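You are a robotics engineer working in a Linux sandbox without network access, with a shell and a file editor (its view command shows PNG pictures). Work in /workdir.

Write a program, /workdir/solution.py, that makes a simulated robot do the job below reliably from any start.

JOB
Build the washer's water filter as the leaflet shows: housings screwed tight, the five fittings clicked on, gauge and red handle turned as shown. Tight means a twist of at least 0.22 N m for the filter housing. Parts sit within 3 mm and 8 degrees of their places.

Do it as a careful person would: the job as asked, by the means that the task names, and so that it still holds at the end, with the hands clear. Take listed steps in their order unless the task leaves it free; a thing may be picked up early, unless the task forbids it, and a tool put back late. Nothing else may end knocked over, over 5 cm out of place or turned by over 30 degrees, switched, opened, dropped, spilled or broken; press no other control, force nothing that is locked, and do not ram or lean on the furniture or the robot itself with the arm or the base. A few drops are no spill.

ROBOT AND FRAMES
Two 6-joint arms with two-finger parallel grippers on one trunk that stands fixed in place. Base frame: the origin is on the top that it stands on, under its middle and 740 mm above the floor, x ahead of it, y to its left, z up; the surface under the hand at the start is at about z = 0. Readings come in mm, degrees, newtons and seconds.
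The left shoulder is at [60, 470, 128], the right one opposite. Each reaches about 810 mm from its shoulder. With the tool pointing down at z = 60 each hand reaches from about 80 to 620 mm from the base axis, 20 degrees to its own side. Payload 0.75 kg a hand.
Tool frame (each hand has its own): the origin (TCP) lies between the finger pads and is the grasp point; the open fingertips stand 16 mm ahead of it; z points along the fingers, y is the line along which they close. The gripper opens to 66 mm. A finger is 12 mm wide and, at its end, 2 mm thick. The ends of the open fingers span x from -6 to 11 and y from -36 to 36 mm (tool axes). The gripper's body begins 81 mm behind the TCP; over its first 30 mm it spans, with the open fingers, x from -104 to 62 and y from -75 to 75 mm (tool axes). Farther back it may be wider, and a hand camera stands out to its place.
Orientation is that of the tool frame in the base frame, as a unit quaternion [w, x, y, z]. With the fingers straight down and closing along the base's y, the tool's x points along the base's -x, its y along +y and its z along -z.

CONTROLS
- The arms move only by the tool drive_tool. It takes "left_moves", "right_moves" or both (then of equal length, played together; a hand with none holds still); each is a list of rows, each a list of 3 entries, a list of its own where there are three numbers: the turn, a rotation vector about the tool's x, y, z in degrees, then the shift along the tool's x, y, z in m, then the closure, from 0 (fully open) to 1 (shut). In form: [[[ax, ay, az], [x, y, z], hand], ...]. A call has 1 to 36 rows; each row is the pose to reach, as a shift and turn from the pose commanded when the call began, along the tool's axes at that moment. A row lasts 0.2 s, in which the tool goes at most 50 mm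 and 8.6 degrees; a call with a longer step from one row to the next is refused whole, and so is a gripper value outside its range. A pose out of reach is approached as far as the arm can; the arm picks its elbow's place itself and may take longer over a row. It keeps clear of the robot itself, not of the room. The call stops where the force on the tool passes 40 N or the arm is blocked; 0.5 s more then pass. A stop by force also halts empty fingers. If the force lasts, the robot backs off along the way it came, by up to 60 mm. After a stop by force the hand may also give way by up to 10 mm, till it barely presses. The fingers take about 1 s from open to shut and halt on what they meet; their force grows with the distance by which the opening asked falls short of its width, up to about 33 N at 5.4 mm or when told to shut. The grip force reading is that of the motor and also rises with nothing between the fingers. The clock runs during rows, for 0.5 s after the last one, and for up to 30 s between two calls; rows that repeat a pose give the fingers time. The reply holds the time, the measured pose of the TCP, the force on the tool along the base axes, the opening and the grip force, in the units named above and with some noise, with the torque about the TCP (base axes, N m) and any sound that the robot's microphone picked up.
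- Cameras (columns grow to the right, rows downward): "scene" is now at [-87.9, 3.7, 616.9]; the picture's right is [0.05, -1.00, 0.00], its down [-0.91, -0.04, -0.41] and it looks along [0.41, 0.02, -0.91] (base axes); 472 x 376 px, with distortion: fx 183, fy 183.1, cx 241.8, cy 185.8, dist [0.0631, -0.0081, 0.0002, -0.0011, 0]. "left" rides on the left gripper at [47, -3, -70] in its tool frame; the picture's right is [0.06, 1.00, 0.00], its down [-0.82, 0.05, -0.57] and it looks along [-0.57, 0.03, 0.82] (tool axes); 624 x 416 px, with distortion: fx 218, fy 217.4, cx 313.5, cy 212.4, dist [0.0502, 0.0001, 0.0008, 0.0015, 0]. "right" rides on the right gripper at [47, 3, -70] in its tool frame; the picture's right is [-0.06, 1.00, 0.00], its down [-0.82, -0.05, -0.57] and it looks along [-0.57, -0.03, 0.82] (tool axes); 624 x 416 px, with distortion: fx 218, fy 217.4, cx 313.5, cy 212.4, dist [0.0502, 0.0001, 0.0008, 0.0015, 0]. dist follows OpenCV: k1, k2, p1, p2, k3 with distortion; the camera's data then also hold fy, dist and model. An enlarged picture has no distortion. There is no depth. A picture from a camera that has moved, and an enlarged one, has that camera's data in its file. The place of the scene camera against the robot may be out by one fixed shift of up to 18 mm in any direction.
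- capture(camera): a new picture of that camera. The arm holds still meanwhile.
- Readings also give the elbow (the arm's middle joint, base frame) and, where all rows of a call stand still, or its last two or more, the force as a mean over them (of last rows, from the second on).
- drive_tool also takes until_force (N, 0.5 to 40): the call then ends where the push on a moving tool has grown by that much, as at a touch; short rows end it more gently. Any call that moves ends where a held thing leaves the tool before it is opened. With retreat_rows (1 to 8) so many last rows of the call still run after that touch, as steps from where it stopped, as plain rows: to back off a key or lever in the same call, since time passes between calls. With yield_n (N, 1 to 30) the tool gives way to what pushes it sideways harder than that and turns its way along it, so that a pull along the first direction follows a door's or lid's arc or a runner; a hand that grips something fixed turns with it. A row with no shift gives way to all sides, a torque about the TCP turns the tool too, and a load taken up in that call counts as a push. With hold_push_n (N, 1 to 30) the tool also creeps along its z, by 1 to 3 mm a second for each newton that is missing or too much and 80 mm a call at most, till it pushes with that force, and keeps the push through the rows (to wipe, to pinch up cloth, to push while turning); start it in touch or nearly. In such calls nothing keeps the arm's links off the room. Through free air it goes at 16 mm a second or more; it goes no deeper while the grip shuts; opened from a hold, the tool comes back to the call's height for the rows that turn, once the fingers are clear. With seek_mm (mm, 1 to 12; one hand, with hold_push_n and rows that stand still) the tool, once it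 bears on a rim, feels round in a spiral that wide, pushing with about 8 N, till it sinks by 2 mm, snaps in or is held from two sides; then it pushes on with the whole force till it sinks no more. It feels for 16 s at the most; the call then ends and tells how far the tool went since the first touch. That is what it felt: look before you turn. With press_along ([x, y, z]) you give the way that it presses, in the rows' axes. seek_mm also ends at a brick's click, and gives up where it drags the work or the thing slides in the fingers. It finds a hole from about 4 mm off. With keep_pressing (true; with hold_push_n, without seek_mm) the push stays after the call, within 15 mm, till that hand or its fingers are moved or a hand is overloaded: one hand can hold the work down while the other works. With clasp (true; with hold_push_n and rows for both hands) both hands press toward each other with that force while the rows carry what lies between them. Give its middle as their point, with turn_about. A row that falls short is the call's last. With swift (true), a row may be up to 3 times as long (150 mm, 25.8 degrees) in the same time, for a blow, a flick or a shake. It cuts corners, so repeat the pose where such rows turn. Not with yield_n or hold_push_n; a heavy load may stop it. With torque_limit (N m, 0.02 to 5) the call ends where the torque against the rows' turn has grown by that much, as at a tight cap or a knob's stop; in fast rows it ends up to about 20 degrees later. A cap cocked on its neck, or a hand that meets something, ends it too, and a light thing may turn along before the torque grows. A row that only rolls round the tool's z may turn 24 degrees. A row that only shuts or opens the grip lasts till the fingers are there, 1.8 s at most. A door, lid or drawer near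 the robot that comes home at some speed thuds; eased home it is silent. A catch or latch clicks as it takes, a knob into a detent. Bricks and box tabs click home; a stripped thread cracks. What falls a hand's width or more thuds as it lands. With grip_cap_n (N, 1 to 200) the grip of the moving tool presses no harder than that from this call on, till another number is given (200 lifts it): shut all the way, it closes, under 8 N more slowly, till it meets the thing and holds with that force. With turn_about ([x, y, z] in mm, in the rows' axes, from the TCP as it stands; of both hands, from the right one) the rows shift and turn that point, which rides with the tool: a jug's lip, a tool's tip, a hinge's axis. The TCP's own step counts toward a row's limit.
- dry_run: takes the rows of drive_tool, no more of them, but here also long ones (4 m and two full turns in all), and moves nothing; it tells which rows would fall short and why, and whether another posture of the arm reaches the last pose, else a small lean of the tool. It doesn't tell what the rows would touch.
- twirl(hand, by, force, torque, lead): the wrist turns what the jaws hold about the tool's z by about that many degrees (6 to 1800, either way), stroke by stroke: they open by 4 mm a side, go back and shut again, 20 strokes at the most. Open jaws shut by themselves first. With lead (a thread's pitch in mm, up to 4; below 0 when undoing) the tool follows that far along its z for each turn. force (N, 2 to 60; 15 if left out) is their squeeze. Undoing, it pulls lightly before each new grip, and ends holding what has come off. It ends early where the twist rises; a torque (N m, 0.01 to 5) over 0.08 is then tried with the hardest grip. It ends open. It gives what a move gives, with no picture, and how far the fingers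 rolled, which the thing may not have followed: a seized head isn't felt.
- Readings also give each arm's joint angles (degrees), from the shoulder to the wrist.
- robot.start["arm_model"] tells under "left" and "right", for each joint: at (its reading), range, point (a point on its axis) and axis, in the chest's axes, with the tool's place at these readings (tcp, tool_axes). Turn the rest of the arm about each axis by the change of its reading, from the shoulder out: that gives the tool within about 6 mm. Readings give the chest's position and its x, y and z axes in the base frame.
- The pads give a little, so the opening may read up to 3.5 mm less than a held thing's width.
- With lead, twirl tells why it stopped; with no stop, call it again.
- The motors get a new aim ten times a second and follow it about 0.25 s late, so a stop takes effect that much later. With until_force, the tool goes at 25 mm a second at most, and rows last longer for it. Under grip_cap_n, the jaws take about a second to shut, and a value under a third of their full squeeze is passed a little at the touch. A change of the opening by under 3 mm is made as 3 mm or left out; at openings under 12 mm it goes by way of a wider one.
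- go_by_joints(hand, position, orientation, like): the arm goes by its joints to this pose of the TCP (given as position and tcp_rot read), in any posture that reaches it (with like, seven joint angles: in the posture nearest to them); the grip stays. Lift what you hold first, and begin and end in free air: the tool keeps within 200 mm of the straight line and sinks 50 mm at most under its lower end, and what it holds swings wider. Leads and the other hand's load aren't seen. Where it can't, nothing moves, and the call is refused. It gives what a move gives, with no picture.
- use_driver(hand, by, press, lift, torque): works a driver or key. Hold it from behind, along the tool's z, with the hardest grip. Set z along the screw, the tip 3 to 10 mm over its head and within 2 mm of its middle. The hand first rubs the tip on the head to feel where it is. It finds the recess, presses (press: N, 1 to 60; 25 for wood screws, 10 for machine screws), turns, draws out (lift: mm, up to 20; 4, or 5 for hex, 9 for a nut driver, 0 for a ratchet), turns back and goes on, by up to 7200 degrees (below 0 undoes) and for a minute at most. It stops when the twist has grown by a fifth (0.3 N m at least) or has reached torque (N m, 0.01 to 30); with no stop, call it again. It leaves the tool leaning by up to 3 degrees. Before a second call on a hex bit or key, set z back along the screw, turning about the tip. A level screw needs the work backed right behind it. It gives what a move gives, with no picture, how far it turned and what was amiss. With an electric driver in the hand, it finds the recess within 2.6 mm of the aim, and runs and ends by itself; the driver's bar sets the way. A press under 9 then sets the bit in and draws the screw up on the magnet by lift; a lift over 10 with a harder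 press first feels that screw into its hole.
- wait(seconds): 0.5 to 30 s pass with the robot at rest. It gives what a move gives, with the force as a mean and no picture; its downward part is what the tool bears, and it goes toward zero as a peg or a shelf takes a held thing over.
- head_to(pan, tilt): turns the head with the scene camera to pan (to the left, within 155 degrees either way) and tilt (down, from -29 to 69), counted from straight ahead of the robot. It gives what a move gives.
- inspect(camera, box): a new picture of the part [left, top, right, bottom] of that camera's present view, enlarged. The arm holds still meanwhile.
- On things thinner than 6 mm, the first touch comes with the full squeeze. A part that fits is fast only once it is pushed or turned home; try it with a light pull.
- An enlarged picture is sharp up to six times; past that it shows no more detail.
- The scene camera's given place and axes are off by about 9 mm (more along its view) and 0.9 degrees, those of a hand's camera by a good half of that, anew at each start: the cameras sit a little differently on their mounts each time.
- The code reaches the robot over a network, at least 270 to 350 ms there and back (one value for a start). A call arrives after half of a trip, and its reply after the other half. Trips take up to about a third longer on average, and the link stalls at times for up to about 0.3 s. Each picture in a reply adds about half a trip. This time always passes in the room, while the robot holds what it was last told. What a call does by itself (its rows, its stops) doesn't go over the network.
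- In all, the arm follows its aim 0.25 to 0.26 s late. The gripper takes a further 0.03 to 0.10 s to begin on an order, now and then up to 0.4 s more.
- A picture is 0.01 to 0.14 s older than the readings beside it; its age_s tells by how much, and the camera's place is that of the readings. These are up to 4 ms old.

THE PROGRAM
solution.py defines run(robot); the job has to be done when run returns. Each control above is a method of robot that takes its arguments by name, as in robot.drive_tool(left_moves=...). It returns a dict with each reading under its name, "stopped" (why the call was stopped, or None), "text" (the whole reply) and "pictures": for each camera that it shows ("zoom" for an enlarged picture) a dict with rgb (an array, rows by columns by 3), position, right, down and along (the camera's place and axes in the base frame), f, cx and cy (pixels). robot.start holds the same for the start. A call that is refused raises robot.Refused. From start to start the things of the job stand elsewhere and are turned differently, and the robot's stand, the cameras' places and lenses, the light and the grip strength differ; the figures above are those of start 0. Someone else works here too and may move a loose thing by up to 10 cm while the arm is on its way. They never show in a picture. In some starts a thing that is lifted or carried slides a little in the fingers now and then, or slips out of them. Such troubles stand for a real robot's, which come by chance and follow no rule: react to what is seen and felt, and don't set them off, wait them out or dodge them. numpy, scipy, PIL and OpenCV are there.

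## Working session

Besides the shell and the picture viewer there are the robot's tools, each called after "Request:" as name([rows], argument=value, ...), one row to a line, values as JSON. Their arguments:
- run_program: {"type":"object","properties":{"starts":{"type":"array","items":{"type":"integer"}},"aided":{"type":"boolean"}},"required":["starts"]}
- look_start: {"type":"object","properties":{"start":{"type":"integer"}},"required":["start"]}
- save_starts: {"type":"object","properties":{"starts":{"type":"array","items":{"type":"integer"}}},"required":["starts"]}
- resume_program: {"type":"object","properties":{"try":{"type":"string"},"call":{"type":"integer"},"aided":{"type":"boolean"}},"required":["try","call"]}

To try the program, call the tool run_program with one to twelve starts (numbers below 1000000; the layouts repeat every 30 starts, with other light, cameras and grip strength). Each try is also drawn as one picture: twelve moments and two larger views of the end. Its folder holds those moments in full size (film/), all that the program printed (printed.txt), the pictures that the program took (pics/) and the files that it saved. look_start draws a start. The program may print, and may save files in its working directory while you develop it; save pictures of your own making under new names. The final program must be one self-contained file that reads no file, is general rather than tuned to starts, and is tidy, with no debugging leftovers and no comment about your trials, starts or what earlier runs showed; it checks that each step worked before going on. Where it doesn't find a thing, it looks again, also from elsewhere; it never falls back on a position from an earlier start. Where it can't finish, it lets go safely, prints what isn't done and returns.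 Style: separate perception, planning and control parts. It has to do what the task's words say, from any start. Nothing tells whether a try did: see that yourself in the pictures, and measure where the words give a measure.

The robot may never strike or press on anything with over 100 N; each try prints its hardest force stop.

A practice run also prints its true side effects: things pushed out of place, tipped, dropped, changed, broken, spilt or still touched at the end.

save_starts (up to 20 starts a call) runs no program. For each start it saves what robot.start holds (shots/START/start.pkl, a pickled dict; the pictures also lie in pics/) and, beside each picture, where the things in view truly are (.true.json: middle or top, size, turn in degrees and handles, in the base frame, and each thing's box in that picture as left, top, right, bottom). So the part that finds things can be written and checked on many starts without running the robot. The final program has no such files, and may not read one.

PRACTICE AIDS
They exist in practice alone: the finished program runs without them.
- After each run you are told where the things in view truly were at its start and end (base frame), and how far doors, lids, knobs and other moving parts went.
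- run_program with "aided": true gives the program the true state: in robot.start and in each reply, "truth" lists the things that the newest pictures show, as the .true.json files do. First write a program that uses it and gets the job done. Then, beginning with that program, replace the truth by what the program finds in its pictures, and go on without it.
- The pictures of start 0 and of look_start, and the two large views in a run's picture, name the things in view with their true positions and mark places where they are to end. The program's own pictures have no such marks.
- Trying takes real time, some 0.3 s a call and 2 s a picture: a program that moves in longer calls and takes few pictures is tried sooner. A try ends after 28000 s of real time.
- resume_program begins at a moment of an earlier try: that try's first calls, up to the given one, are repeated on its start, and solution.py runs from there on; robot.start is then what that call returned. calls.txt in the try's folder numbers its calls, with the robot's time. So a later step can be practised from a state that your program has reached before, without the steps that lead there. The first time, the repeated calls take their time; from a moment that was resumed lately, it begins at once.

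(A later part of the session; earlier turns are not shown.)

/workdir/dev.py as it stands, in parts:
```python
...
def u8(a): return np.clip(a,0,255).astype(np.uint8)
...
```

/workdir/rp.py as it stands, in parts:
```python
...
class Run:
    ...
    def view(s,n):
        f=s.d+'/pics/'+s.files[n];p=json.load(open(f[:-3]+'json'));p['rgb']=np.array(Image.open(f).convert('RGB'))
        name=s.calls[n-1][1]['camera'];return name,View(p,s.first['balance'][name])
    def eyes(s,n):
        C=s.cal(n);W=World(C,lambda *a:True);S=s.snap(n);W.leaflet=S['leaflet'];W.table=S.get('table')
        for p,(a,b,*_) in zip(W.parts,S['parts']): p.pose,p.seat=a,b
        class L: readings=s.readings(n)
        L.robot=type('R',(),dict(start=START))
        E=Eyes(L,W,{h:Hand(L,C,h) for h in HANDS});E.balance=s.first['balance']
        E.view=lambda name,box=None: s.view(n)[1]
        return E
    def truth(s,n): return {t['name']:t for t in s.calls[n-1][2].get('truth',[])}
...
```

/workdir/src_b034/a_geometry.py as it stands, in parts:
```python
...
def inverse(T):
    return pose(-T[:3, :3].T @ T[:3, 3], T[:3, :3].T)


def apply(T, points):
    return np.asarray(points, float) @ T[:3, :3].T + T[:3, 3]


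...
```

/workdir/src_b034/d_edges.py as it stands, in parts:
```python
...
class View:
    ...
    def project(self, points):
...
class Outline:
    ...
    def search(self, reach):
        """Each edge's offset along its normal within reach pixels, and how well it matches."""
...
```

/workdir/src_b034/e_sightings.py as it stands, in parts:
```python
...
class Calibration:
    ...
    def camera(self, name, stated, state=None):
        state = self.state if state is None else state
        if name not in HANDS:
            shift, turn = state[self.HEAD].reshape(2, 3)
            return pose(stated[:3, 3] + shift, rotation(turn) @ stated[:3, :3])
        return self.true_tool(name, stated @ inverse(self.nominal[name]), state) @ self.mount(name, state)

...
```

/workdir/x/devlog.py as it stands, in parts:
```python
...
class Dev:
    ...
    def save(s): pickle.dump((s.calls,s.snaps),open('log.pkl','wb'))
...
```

```bash
cd /workdir && grep -h -B1 "centred" runs/034_start{52,59,75,82}/log.txt | cut -c1-150 | grep -v "^--" | head -70
```

```text
 684     push 12.0 height 33.9 off [-0.39 -0.39] F [0.7, 3.5, 19.5] Tz -0.03 w 33.5 32.6
 685     centred [-0.49 -0.32  0.1 ] F [-2.5, -7.3, 2.5] Tz 0.1 w 33.5 32.7
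 731     push 12.0 height 34.4 off [-0.59 -0.36] F [4.2, 6.7, 17.1] Tz -0.05 w 33.3 33.2
 732     centred [-0.4  -0.35 -0.36] F [-4.7, -12.0, 2.7] Tz 0.09 w 33.3 33.1
 769     push 12.0 height 34.1 off [-0.54 -0.83] F [4.4, 10.7, 22.6] Tz -0.16 w 33.5 33.0
 770     centred [-0.44 -0.64 -0.08] F [-4.3, -13.7, 2.0] Tz 0.09 w 33.5 32.8
 771     centred [-0.53 -0.44 -0.1 ] F [-1.5, -2.3, 9.1] Tz 0.05 w 33.5 33.7
 772     centred [-0.53 -0.44 -0.1 ] F [-4.4, -12.5, 4.7] Tz 0.05 w 33.5 33.2
 773     centred [-0.33 -0.25 -0.  ] F [-5.0, -13.4, 4.6] Tz 0.01 w 33.5 33.3
1346     push 12.0 height 33.3 off [ 0.05 -0.56] F [-1.5, 1.6, 16.4] Tz 0.02 w 33.5 32.7
1347     centred [-0.02 -0.29 -0.1 ] F [-4.1, -6.0, 2.0] Tz 0.21 w 33.5 32.8
1412     push 16.0 height 35.5 off [-0.25 -0.54] F [0.9, 4.4, 21.8] Tz 0.03 w 34.1 32.8
1413     centred [-0.13 -0.68 -0.05] F [-5.9, -9.8, 4.7] Tz -0.07 w 33.8 33.4
1414     centred [-0.03 -0.69 -0.06] F [-3.5, -3.4, 6.2] Tz 0.07 w 33.8 32.8
1415     centred [-0.03 -0.69 -0.06] F [-3.6, -8.0, 5.7] Tz 0.13 w 33.8 33.1
1416     centred [ 0.07 -0.59 -0.06] F [-3.8, -6.4, 5.4] Tz 0.2 w 33.8 32.4
1548     push 8.0 height 33.9 off [ 1.07 -0.45] F [5.5, -11.7, 19.1] Tz -0.02 w 34.1 33.2
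1549     centred [ 0.95 -0.26 -0.08] F [-0.7, 10.7, 2.0] Tz -0.1 w 34.1 33.2
1550     centred [ 0.95 -0.35 -0.09] F [-1.0, 10.3, 1.3] Tz -0.13 w 34.1 32.9
1551     centred [ 0.95 -0.35 -0.09] F [1.8, 2.7, 3.5] Tz -0.06 w 34.1 32.9
1552     centred [ 0.54 -0.42 -0.13] F [5.7, -5.9, 9.8] Tz 0.02 w 34.1 33.1
 946     push 12.0 height 34.0 off [-0.48  1.06] F [-0.6, 1.4, 18.0] Tz -0.05 w 33.3 32.4
 947     centred [-0.17  0.95 -0.08] F [-6.9, 7.6, 6.7] Tz 0.02 w 33.3 33.3
 948     centred [-0.17  0.85 -0.1 ] F [-7.3, 7.1, 3.8] Tz -0.01 w 33.3 33.2
 949     centred [ 0.36  1.19 -0.21] F [-9.2, 7.5, 1.4] Tz -0.01 w 33.3 33.1
 950     centred [ 0.36  0.99 -0.23] F [-9.7, 10.7, 6.0] Tz 0.01 w 33.3 32.6
1027     push 20.0 height 33.8 off [-0.97  2.33] F [-2.2, 1.6, 23.1] Tz 0.0 w 34.1 32.8
1028     centred [-0.14  1.81 -0.33] F [-8.5, 10.4, 2.2] Tz 0.01 w 34.1 33.0
1029     centred [ 0.07  1.62 -0.37] F [-6.5, 10.2, 5.4] Tz 0.03 w 34.1 32.5
1030     centred [ 0.06  1.52 -0.37] F [-5.2, 7.8, 5.7] Tz 0.02 w 34.1 32.9
1031     centred [ 0.16  1.42 -0.47] F [-5.7, 10.4, 4.2] Tz -0.03 w 34.1 33.2
1075     push 24.0 height 42.7 off [-0.35 -1.77] F [2.5, 6.2, 19.2] Tz -0.03 w 33.3 33.1
1076     centred [ 0.23 -1.5  -0.15] F [-9.0, -16.8, 1.6] Tz -0.03 w 33.5 33.1
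1077     centred [ 0.32 -1.31 -0.25] F [-7.7, -18.0, 2.7] Tz 0.0 w 33.5 32.9
1078     centred [ 0.92 -0.83 -0.36] F [-1.1, -3.8, 9.1] Tz -0.07 w 33.3 32.4
1079     centred [ 1.02 -0.83 -0.36] F [-3.9, -8.5, 6.9] Tz -0.03 w 33.3 33.1
 643     push 12.0 height 33.6 off [-0.46 -0.46] F [4.6, 6.5, 18.8] Tz -0.02 w 33.8 33.3
 644     centred [-0.37 -0.48  0.02] F [-1.9, -6.5, 0.6] Tz 0.08 w 33.8 33.0
 645     centred [-0.37 -0.4  -0.07] F [-2.0, -7.6, 1.5] Tz 0.11 w 33.8 32.7
 692     push 12.0 height 34.3 off [-0.38 -0.46] F [4.0, 4.4, 17.7] Tz -0.03 w 33.4 33.5
 693     centred [-0.3  -0.56 -0.26] F [-2.5, -6.2, 3.8] Tz 0.07 w 33.4 33.0
 694     centred [-0.3  -0.56 -0.26] F [-3.7, -9.9, 1.7] Tz 0.08 w 33.4 32.5
 695     centred [-0.3  -0.56 -0.26] F [-3.4, -8.4, 2.3] Tz 0.08 w 33.4 33.2
 696     centred [-0.3  -0.47 -0.27] F [-0.1, -1.0, 9.5] Tz -0.02 w 33.4 33.4
 735     push 12.0 height 33.8 off [-0.29 -0.31] F [5.0, 11.4, 16.4] Tz 0.01 w 33.4 32.5
 736     centred [ 0.08 -0.29 -0.03] F [-3.0, -8.0, 3.9] Tz -0.08 w 33.4 33.1
```

```bash
cd /workdir; sed -n 1,60p rp.py
```

```text
# replay helper: R=Run('017_start0'); R.view(n) -> (name, View, calibration, readings)
from dev import *
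import os,re
from PIL import Image
START=pickle.load(open('/workdir/shots/0/start.pkl','rb'))
class Run:
    def __init__(s,name):
        s.d='/workdir/runs/'+name;s.calls,s.snaps=pickle.load(open(s.d+'/log.pkl','rb'))
        fs=sorted((int(f.split('_')[0]),f) for f in os.listdir(s.d+'/pics') if f.endswith('.png') and not f.startswith('000'))
        ns=[i+1 for i,c in enumerate(s.calls) if c[3] is not None]
        s.files=dict(zip(ns,[f for _,f in fs[-len(ns):]]));s.first=s.snaps[min(s.snaps)]
    def snap(s,n): return s.snaps[max([k for k in s.snaps if k<=n] or [min(s.snaps)])]
    def cal(s,n):
        C=Calibration(START);C.nominal=s.first['nominal'];C.state=s.calls[n-1][3].copy();C.covariance=s.snap(n)['cov'].copy();return C
    def readings(s,n): return next(s.calls[i][2] for i in range(n-1,-1,-1) if 'left_position' in s.calls[i][2])
    def view(s,n):
        f=s.d+'/pics/'+s.files[n];p=json.load(open(f[:-3]+'json'));p['rgb']=np.array(Image.open(f).convert('RGB'))
        name=s.calls[n-1][1]['camera'];return name,View(p,s.first['balance'][name])
    def eyes(s,n):
        C=s.cal(n);W=World(C,lambda *a:True);S=s.snap(n);W.leaflet=S['leaflet'];W.table=S.get('table')
        for p,(a,b,*_) in zip(W.parts,S['parts']): p.pose,p.seat=a,b
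        class L: readings=s.readings(n)
        L.robot=type('R',(),dict(start=START))
        E=Eyes(L,W,{h:Hand(L,C,h) for h in HANDS});E.balance=s.first['balance']
        E.view=lambda name,box=None: s.view(n)[1]
        return E
    def truth(s,n): return {t['name']:t for t in s.calls[n-1][2].get('truth',[])}
    def sheet(s,ns,out,cols=3,sc=0.7):
        ns=[n for n in ns if n in s.files];sheet([u8(s.view(n)[1].rgb) for n in ns],out,cols,sc,ns)
DEV.note=lambda *a: print(*a)
```

```bash
cd /workdir && W=190 ./lg 034_start59 1425 1560 "settle\|push " | head -90
```

```text
1428     push 0.0 height 37.9 off [-0.61  0.32] F [1.7, 2.7, 5.2] Tz 0.03 w 22.0 0.1
1429     push 0.0 height 36.7 off [-0.34  1.14] F [2.9, 6.2, 14.1] Tz 0.03 w 22.0 0.1
1430     push 0.0 height 36.7 off [0.05 1.46] F [4.1, 9.4, 15.2] Tz 0.05 w 22.0 0.0
1431     push 4.0 height 36.6 off [0.04 1.26] F [3.6, 10.0, 17.6] Tz -0.03 w 22.0 0.2
1432     push 8.0 height 36.6 off [-0.54  0.35] F [0.8, 8.0, 18.2] Tz -0.02 w 22.0 0.0
1433     push 12.0 height 35.3 off [-0.84 -0.04] F [3.5, 9.9, 23.9] Tz 0.0 w 22.0 0.1
1434     push 12.0 height 35.3 off [-0.85 -0.04] F [2.6, 9.5, 23.1] Tz 0.02 w 22.0 0.0
1435     push 16.0 height 35.3 off [-0.84 -0.03] F [3.4, 8.4, 24.9] Tz 0.03 w 22.0 0.6
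1439     manifold right 0.92 170 px 5 [-0.25  0.44 -0.34  0.1   0.05  0.07]
1439     seated 0.78 62 [ 0.05 -0.72  0.84  0.99 -0.81 -0.  ] -0.09 TRUE xy [-0.5  0.1] z [34.0, 127.0] yaw -6 tilt 1 mani [256.0, -66.0] 93.0
1439 == resin cartridge (88.0, 28.0)
1439  move resin cartridge right lean 0 cost 2.8 -> None
1442     part [(1876, 0.81, 0.91)] [0.47 3.03 1.49 0.87 0.   2.71] err [2.4 0.3 0.4] tilt 0/0
1445     part [(2167, 0.81, 0.78)] [-0.03  0.   -0.21  0.19  0.02  0.63] err [2.4 0.1 0.2] tilt 0/0
1450   gripped F [0.7, -1.0, 5.7] Tz 0.02 w 34.1 32.9
1451    !! drive_tool stopped in row 6 (right hand): the held thing left the tool; the commanded pose is now the measured one None
1451 TROUBLE stopped in row 6 (right hand): the held thing left the tool; the commanded pose is now the measured one
1455    MOVED resin cartridge [344.0, -437.0, 18.0] tilt 90 by 999
1463     manifold scene 0.87 215 px 13 [ 0.22 -0.4   0.02  0.09 -0.06 -0.16]
1463     found resin cartridge 90 [ 349. -441.   15.] 2510 0.54 0.63 err [ 4.8 -3.9 -3.1] tilt 90/91
1482  move resin cartridge right lean 45 cost 7.6 -> 0
1484     part [(2474, 0.72, 0.58)] [ 0.49  0.97 -5.87 -0.21 -1.33  0.02] err [ 4.1  2.  -1.9] tilt 90/90
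1487     part [(2441, 0.69, 0.51)] [-0.32  1.02  0.36 -0.06  0.02 -0.  ] err [ 3.8  1.6 -0.8] tilt 90/90
1491   gripped F [-0.1, -2.0, 6.1] Tz 0.14 w 34.1 32.7
1493     held 0.59 184 [-0.49 -0.04  0.13 -0.29  0.32  0.15] g [52.59 -0.18 58.41]
1500   put down at [ 90. 150.   0.] 0
1505     held 0.63 198 [-0.15 -0.02  0.46 -0.76  0.15  0.07] g [52.25 -0.32 58.1 ]
1507     lowered 0.5 [ 0.1  -0.96  0.51] F [1.8, 2.3, 4.1] Tz 0.2 w 34.1 32.9
1508     lowered -1.5 [-0.03 -0.47 -0.9 ] F [1.7, 0.9, 3.8] Tz 0.19 w 34.1 32.6
1509     lowered -3.5 [-0.2   0.02 -1.01] F [1.4, 3.4, 5.0] Tz 0.19 w 34.1 32.9
1513     part [(2156, 0.79, 0.73)] [ 1.07  0.58 -0.75 -0.64  0.08  0.  ] err [-0.6 -2.  -0.8] tilt 180/0
1513  move resin cartridge left lean 0 cost 2.6 -> None
1518     part [(1827, 0.79, 0.87)] [-0.45  0.94  0.36  1.02  0.03 -0.42] err [-0.1 -1.9 -0.4] tilt 180/0
1521     part [(2179, 0.8, 0.75)] [-0.2   0.22 -0.31  0.09 -0.07 -0.17] err [ 0.2 -1.9 -0.7] tilt 180/0
1525   gripped F [-0.7, -4.5, 10.5] Tz 0.03 w 34.1 33.2
1527     held 0.8 195 [-0.74 -0.2   0.52  0.17  0.36  0.  ] g [ 2.73  0.29 77.45]
1529     manifold left 0.98 68 px 6 [ 0.19 -0.05  0.55 -0.02  0.01  0.06]
1529     held 0.72 171 [-0.    0.08 -0.02  0.06  0.03 -0.  ] g [ 2.66  0.34 77.48]
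1529     miss [ 3.   -2.29 22.07  0.54 -0.21 -0.36]
1531     manifold left 0.94 63 px 3 [ 0.05 -0.19  0.35 -0.06  0.04  0.09]
1531     held 0.71 173 [-0.05 -0.03 -0.01 -0.01  0.03 -0.  ] g [ 2.7   0.37 77.48]
1531     miss [ 1.53 -2.16  5.44 -0.03  0.1  -0.6 ]
1533     manifold left 0.94 68 px 2 [-0.31 -0.11  0.57 -0.05  0.04 -0.  ]
1533     held 0.68 167 [ 0.04  0.    0.06  0.01 -0.04  0.  ] g [ 2.68  0.33 77.43]
1533     miss [ 1.41 -1.58  4.53 -0.01  0.07 -0.13]
1537     push 0.0 height 66.2 off [ 0.48 -0.56] F [1.9, -4.1, 4.0] Tz 0.02 w 34.1 33.3
1538     push 0.0 height 61.7 off [ 0.6  -0.09] F [1.5, -3.4, 4.1] Tz 0.02 w 34.1 33.2
1539     push 0.0 height 57.9 off [ 0.42 -0.11] F [1.5, -2.6, 4.9] Tz 0.02 w 34.1 33.0
1540     push 0.0 height 54.4 off [0.63 0.26] F [1.3, -3.4, 4.9] Tz 0.03 w 34.1 32.8
1541     push 0.0 height 49.4 off [0.75 0.83] F [1.9, -5.2, 4.8] Tz 0.02 w 34.1 33.0
1542     push 0.0 height 45.5 off [0.98 0.11] F [1.8, -2.8, 4.4] Tz -0.01 w 34.1 33.2
1543     push 0.0 height 41.3 off [0.6  0.09] F [1.1, -2.2, 3.9] Tz -0.02 w 34.1 32.8
1544     push 0.0 height 37.8 off [0.62 0.27] F [1.3, -2.8, 10.3] Tz 0.0 w 34.1 32.4
1545     push 0.0 height 37.3 off [ 0.84 -0.43] F [1.1, -3.6, 12.7] Tz 0.02 w 34.1 32.8
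1546     push 4.0 height 36.1 off [ 1.05 -0.74] F [2.5, -7.0, 7.2] Tz -0.02 w 34.1 32.9
1547     push 4.0 height 35.5 off [ 0.96 -0.74] F [2.7, -8.1, 15.1] Tz 0.0 w 34.1 33.2
1548     push 8.0 height 33.9 off [ 1.07 -0.45] F [5.5, -11.7, 19.1] Tz -0.02 w 34.1 33.2
1549     centred [ 0.95 -0.26 -0.08] F [-0.7, 10.7, 2.0] Tz -0.1 w 34.1 33.2
1550     centred [ 0.95 -0.35 -0.09] F [-1.0, 10.3, 1.3] Tz -0.13 w 34.1 32.9
1551     centred [ 0.95 -0.35 -0.09] F [1.8, 2.7, 3.5] Tz -0.06 w 34.1 32.9
1552     centred [ 0.54 -0.42 -0.13] F [5.7, -5.9, 9.8] Tz 0.02 w 34.1 33.1
1556     manifold left 0.93 117 px 5 [-0.35 -0.19  0.23 -0.05  0.03 -0.08]
1556     seated 0.62 74 [ 0.4  -0.21 -1.38 -0.35  0.7   0.  ] 0.0 TRUE xy [-0.4  0.5] z [34.0, 127.0] yaw -135 tilt 179 mani [256.0, -66.0] 93.0
1556 == housing (-88.0, 28.0)
```

```bash
cd /workdir && python3 - <<'EOF'
from rp import *
R=Run('034_start59')
ims=[]
for n in (1442,1445,1484,1487,1493,1505,1513,1518,1521):
    name,v=R.view(n)
    t=R.truth(n)['resin cartridge']
    print(n,t)
    b=t['box'] if 'box' in t else None
    im=u8(v.rgb)
    E=R.eyes(n);cam=E.camera(name,v)
    c=v.project(apply(inverse(cam),np.array([t['centre']])))[0]
    x,y=int(c[0]),int(c[1]);h=95
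    P=np.pad(im,((h,h),(h,h),(0,0)))
    ims.append(cv2.resize(P[y:y+2*h,x:x+2*h],None,fx=2.4,fy=2.4,interpolation=cv2.INTER_CUBIC))
Image.fromarray(np.vstack([np.hstack(ims[i:i+3]) for i in (0,3,6)])).save('v/cart_ends.png')
EOF
```

```text
1442 {'name': 'resin cartridge', 'centre': [345.0, -501.0, 46.0], 'size': [35.0, 35.0, 92.0], 'yaw': -88.0, 'tilt': 0, 'foot_top_z': [0.0, 92.0]}
1445 {'name': 'resin cartridge', 'centre': [345.0, -501.0, 46.0], 'size': [35.0, 35.0, 92.0], 'yaw': -88.0, 'tilt': 0, 'foot_top_z': [0.0, 92.0]}
1484 {'name': 'resin cartridge', 'centre': [344.0, -437.0, 18.0], 'size': [35.0, 35.0, 92.0], 'yaw': 0.0, 'tilt': 90, 'foot_top_z': [0.0, 35.0]}
1487 {'name': 'resin cartridge', 'centre': [344.0, -437.0, 18.0], 'size': [35.0, 35.0, 92.0], 'yaw': 0.0, 'tilt': 90, 'foot_top_z': [0.0, 35.0]}
1493 {'name': 'resin cartridge', 'centre': [345.0, -436.0, 65.0], 'size': [35.0, 35.0, 92.0], 'yaw': 1.0, 'tilt': 90, 'foot_top_z': [47.0, 83.0]}
1505 {'name': 'resin cartridge', 'centre': [91.0, 149.0, 67.0], 'size': [35.0, 35.0, 92.0], 'yaw': -60.0, 'tilt': 180, 'foot_top_z': [21.0, 113.0]}
1513 {'name': 'resin cartridge', 'centre': [90.0, 151.0, 46.0], 'size': [35.0, 35.0, 92.0], 'yaw': -61.0, 'tilt': 180, 'foot_top_z': [0.0, 92.0]}
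1518 {'name': 'resin cartridge', 'centre': [90.0, 151.0, 46.0], 'size': [35.0, 35.0, 92.0], 'yaw': -61.0, 'tilt': 180, 'foot_top_z': [0.0, 92.0]}
1521 {'name': 'resin cartridge', 'centre': [90.0, 151.0, 46.0], 'size': [35.0, 35.0, 92.0], 'yaw': -61.0, 'tilt': 180, 'foot_top_z': [0.0, 92.0]}
```

View /workdir/v/cart_ends.png

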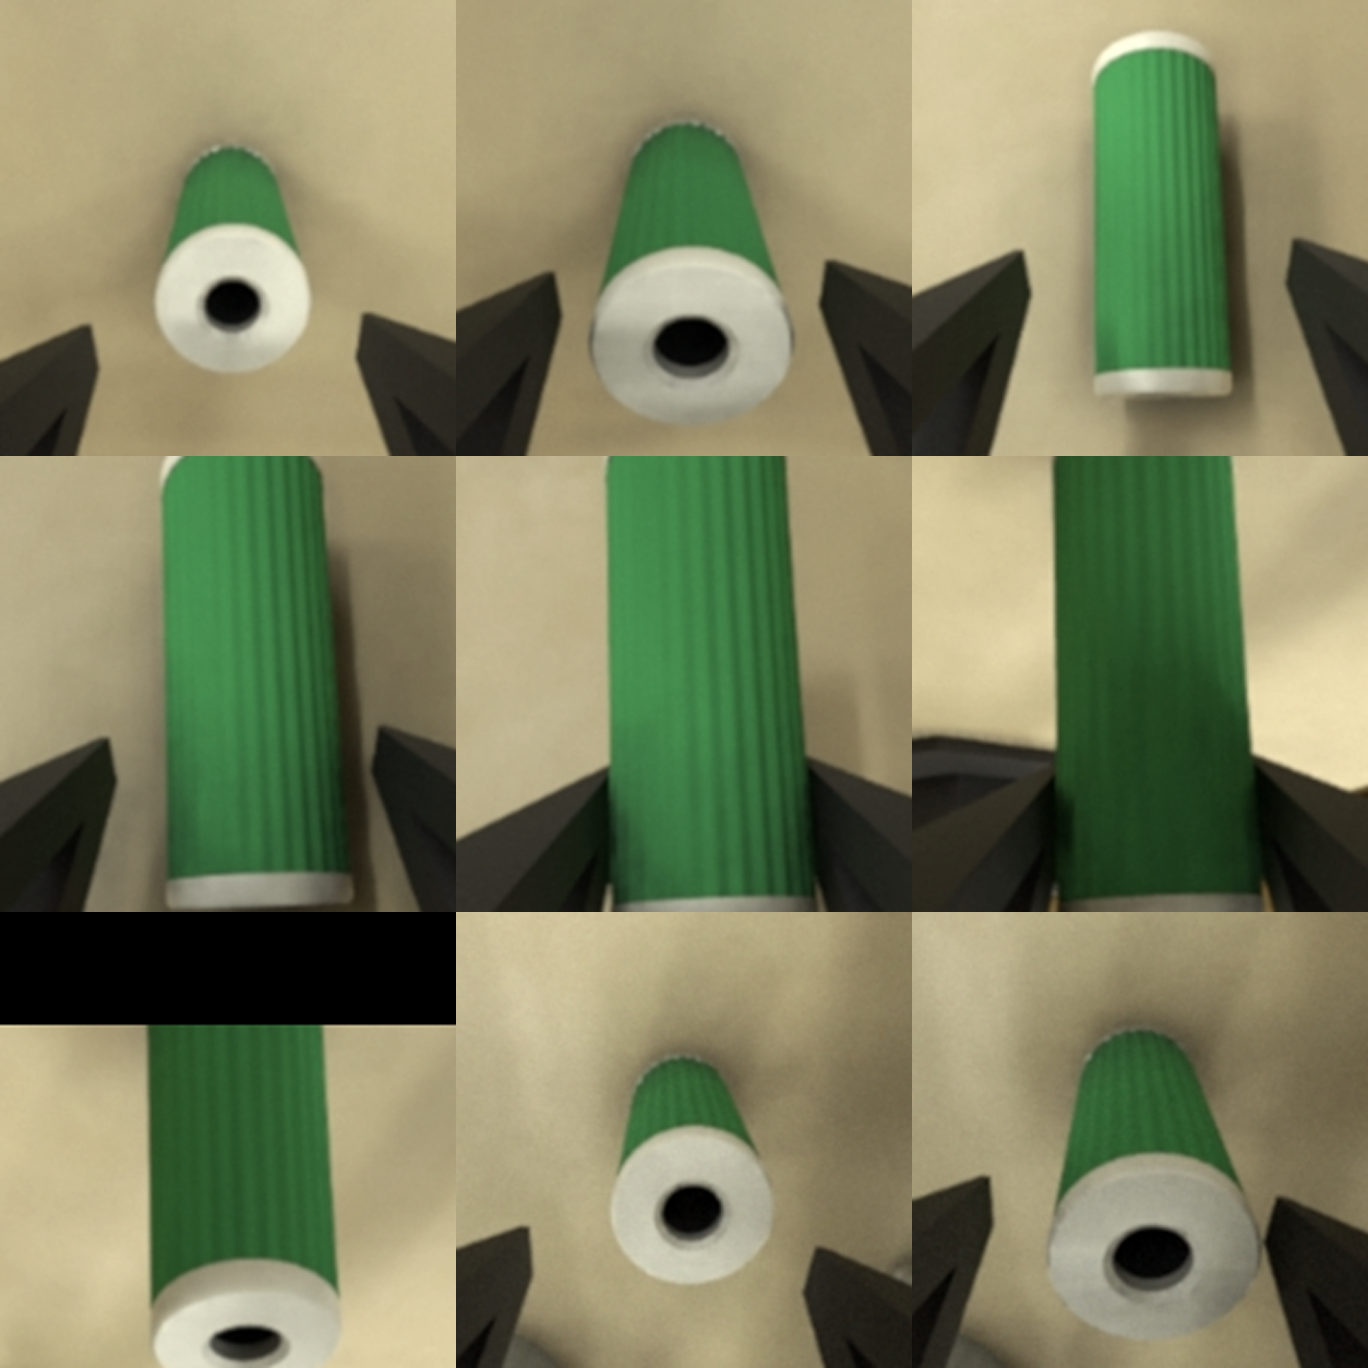

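```bash
cd /workdir && cat > t17.py <<'EOF'
import re,glob,sys,numpy as np
rows=[]
for f in sorted(glob.glob('runs/0[23]*_start*/log.txt')):
    L=open(f).read().split('\n');cur=None
    for l in L:
        m=re.search(r'== (\w+ \w+|\w+)',l)
        if m: cur=m.group(1) if 'cartridge' in m.group(1) else None;seq=[];continue
        if not cur: continue
        m=re.search(r'push ([\d.]+) height ([\d.]+).*F \[([-\d.]+), ([-\d.]+), ([-\d.]+)\].* w ([\d.]+)',l)
        if m and float(m.group(6))>30: seq.append((float(m.group(1)),float(m.group(2)),float(m.group(5))))
        m=re.search(r'seated.*tilt (\d+)',l)
        if m and seq:
            s=np.array(seq);free=s[(s[:,1]>54)&(s[:,1]<66),2];bind=s[(s[:,1]>40)&(s[:,1]<48),2]
            first=s[s[:,0]>0,1]
            rows.append((f[5:-8],cur,int(m.group(1)),np.median(free) if len(free) else np.nan,np.median(bind) if len(bind) else np.nan,first[0] if len(first) else np.nan,s[-1,0],s[-1,1]));seq=[]
print(len(rows))
d=np.array([r[4]-r[3] for r in rows]);print('rise',np.nanpercentile(d,[0,1,5,25,50,95,100]),np.isnan(d).sum())
for r in sorted(rows,key=lambda r:np.nan_to_num(r[4]-r[3],nan=99))[:12]: print(r)
print('flipped');[print(r) for r in rows if r[2]>90]
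print('first push heights',np.nanpercentile([r[5] for r in rows],[0,1,5,25,50,95,100]),sum(np.isnan(r[5]) for r in rows))
EOF
python3 t17.py
```

```text
240
rise [-1.15   -0.7355  3.4525  8.0625 10.7    16.4    18.45  ] 10
('034_start84', 'sediment cartridge', 1, np.float64(5.7), np.float64(4.55), nan, np.float64(0.0), np.float64(34.4))
('023_start32', 'sediment cartridge', 1, np.float64(6.4), np.float64(5.5), np.float64(53.9), np.float64(4.0), np.float64(34.4))
('034_start59', 'resin cartridge', 179, np.float64(4.9), np.float64(4.15), np.float64(36.1), np.float64(8.0), np.float64(33.9))
('027_start56', 'carbon cartridge', 0, np.float64(5.1), np.float64(4.4), nan, np.float64(0.0), np.float64(34.0))
('023_start30', 'sediment cartridge', 0, np.float64(5.199999999999999), np.float64(5.0), nan, np.float64(0.0), np.float64(34.1))
('034_start80', 'carbon cartridge', 1, np.float64(4.05), np.float64(4.1), nan, np.float64(0.0), np.float64(34.2))
('027_start50', 'carbon cartridge', 0, np.float64(4.4), np.float64(4.5), nan, np.float64(0.0), np.float64(34.3))
('027_start58', 'sediment cartridge', 0, np.float64(4.4), np.float64(4.5), np.float64(34.4), np.float64(4.0), np.float64(34.4))
('033_start66', 'sediment cartridge', 1, np.float64(4.8), np.float64(5.4), np.float64(51.1), np.float64(24.0), np.float64(34.6))
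('020_start12', 'sediment cartridge', 2, np.float64(3.9), np.float64(4.7), np.float64(50.2), np.float64(24.0), np.float64(34.4))
('033_start73', 'carbon cartridge', 3, np.float64(3.8), np.float64(6.4), np.float64(64.7), np.float64(20.0), np.float64(34.4))
('021_start15', 'resin cartridge', 1, np.float64(2.55), np.float64(5.8), np.float64(50.8), np.float64(24.0), np.float64(34.4))
flipped
('024_start46', 'resin cartridge', 180, np.float64(3.8), np.float64(15.8), np.float64(49.9), np.float64(12.0), np.float64(34.3))
('024_start63', 'carbon cartridge', 180, np.float64(4.800000000000001), np.float64(14.8), np.float64(47.3), np.float64(12.0), np.float64(34.4))
('034_start59', 'resin cartridge', 179, np.float64(4.9), np.float64(4.15), np.float64(36.1), np.float64(8.0), np.float64(33.9))
first push heights [34.4   38.702 42.67  46.8   48.5   63.09  69.1  ] 5
```

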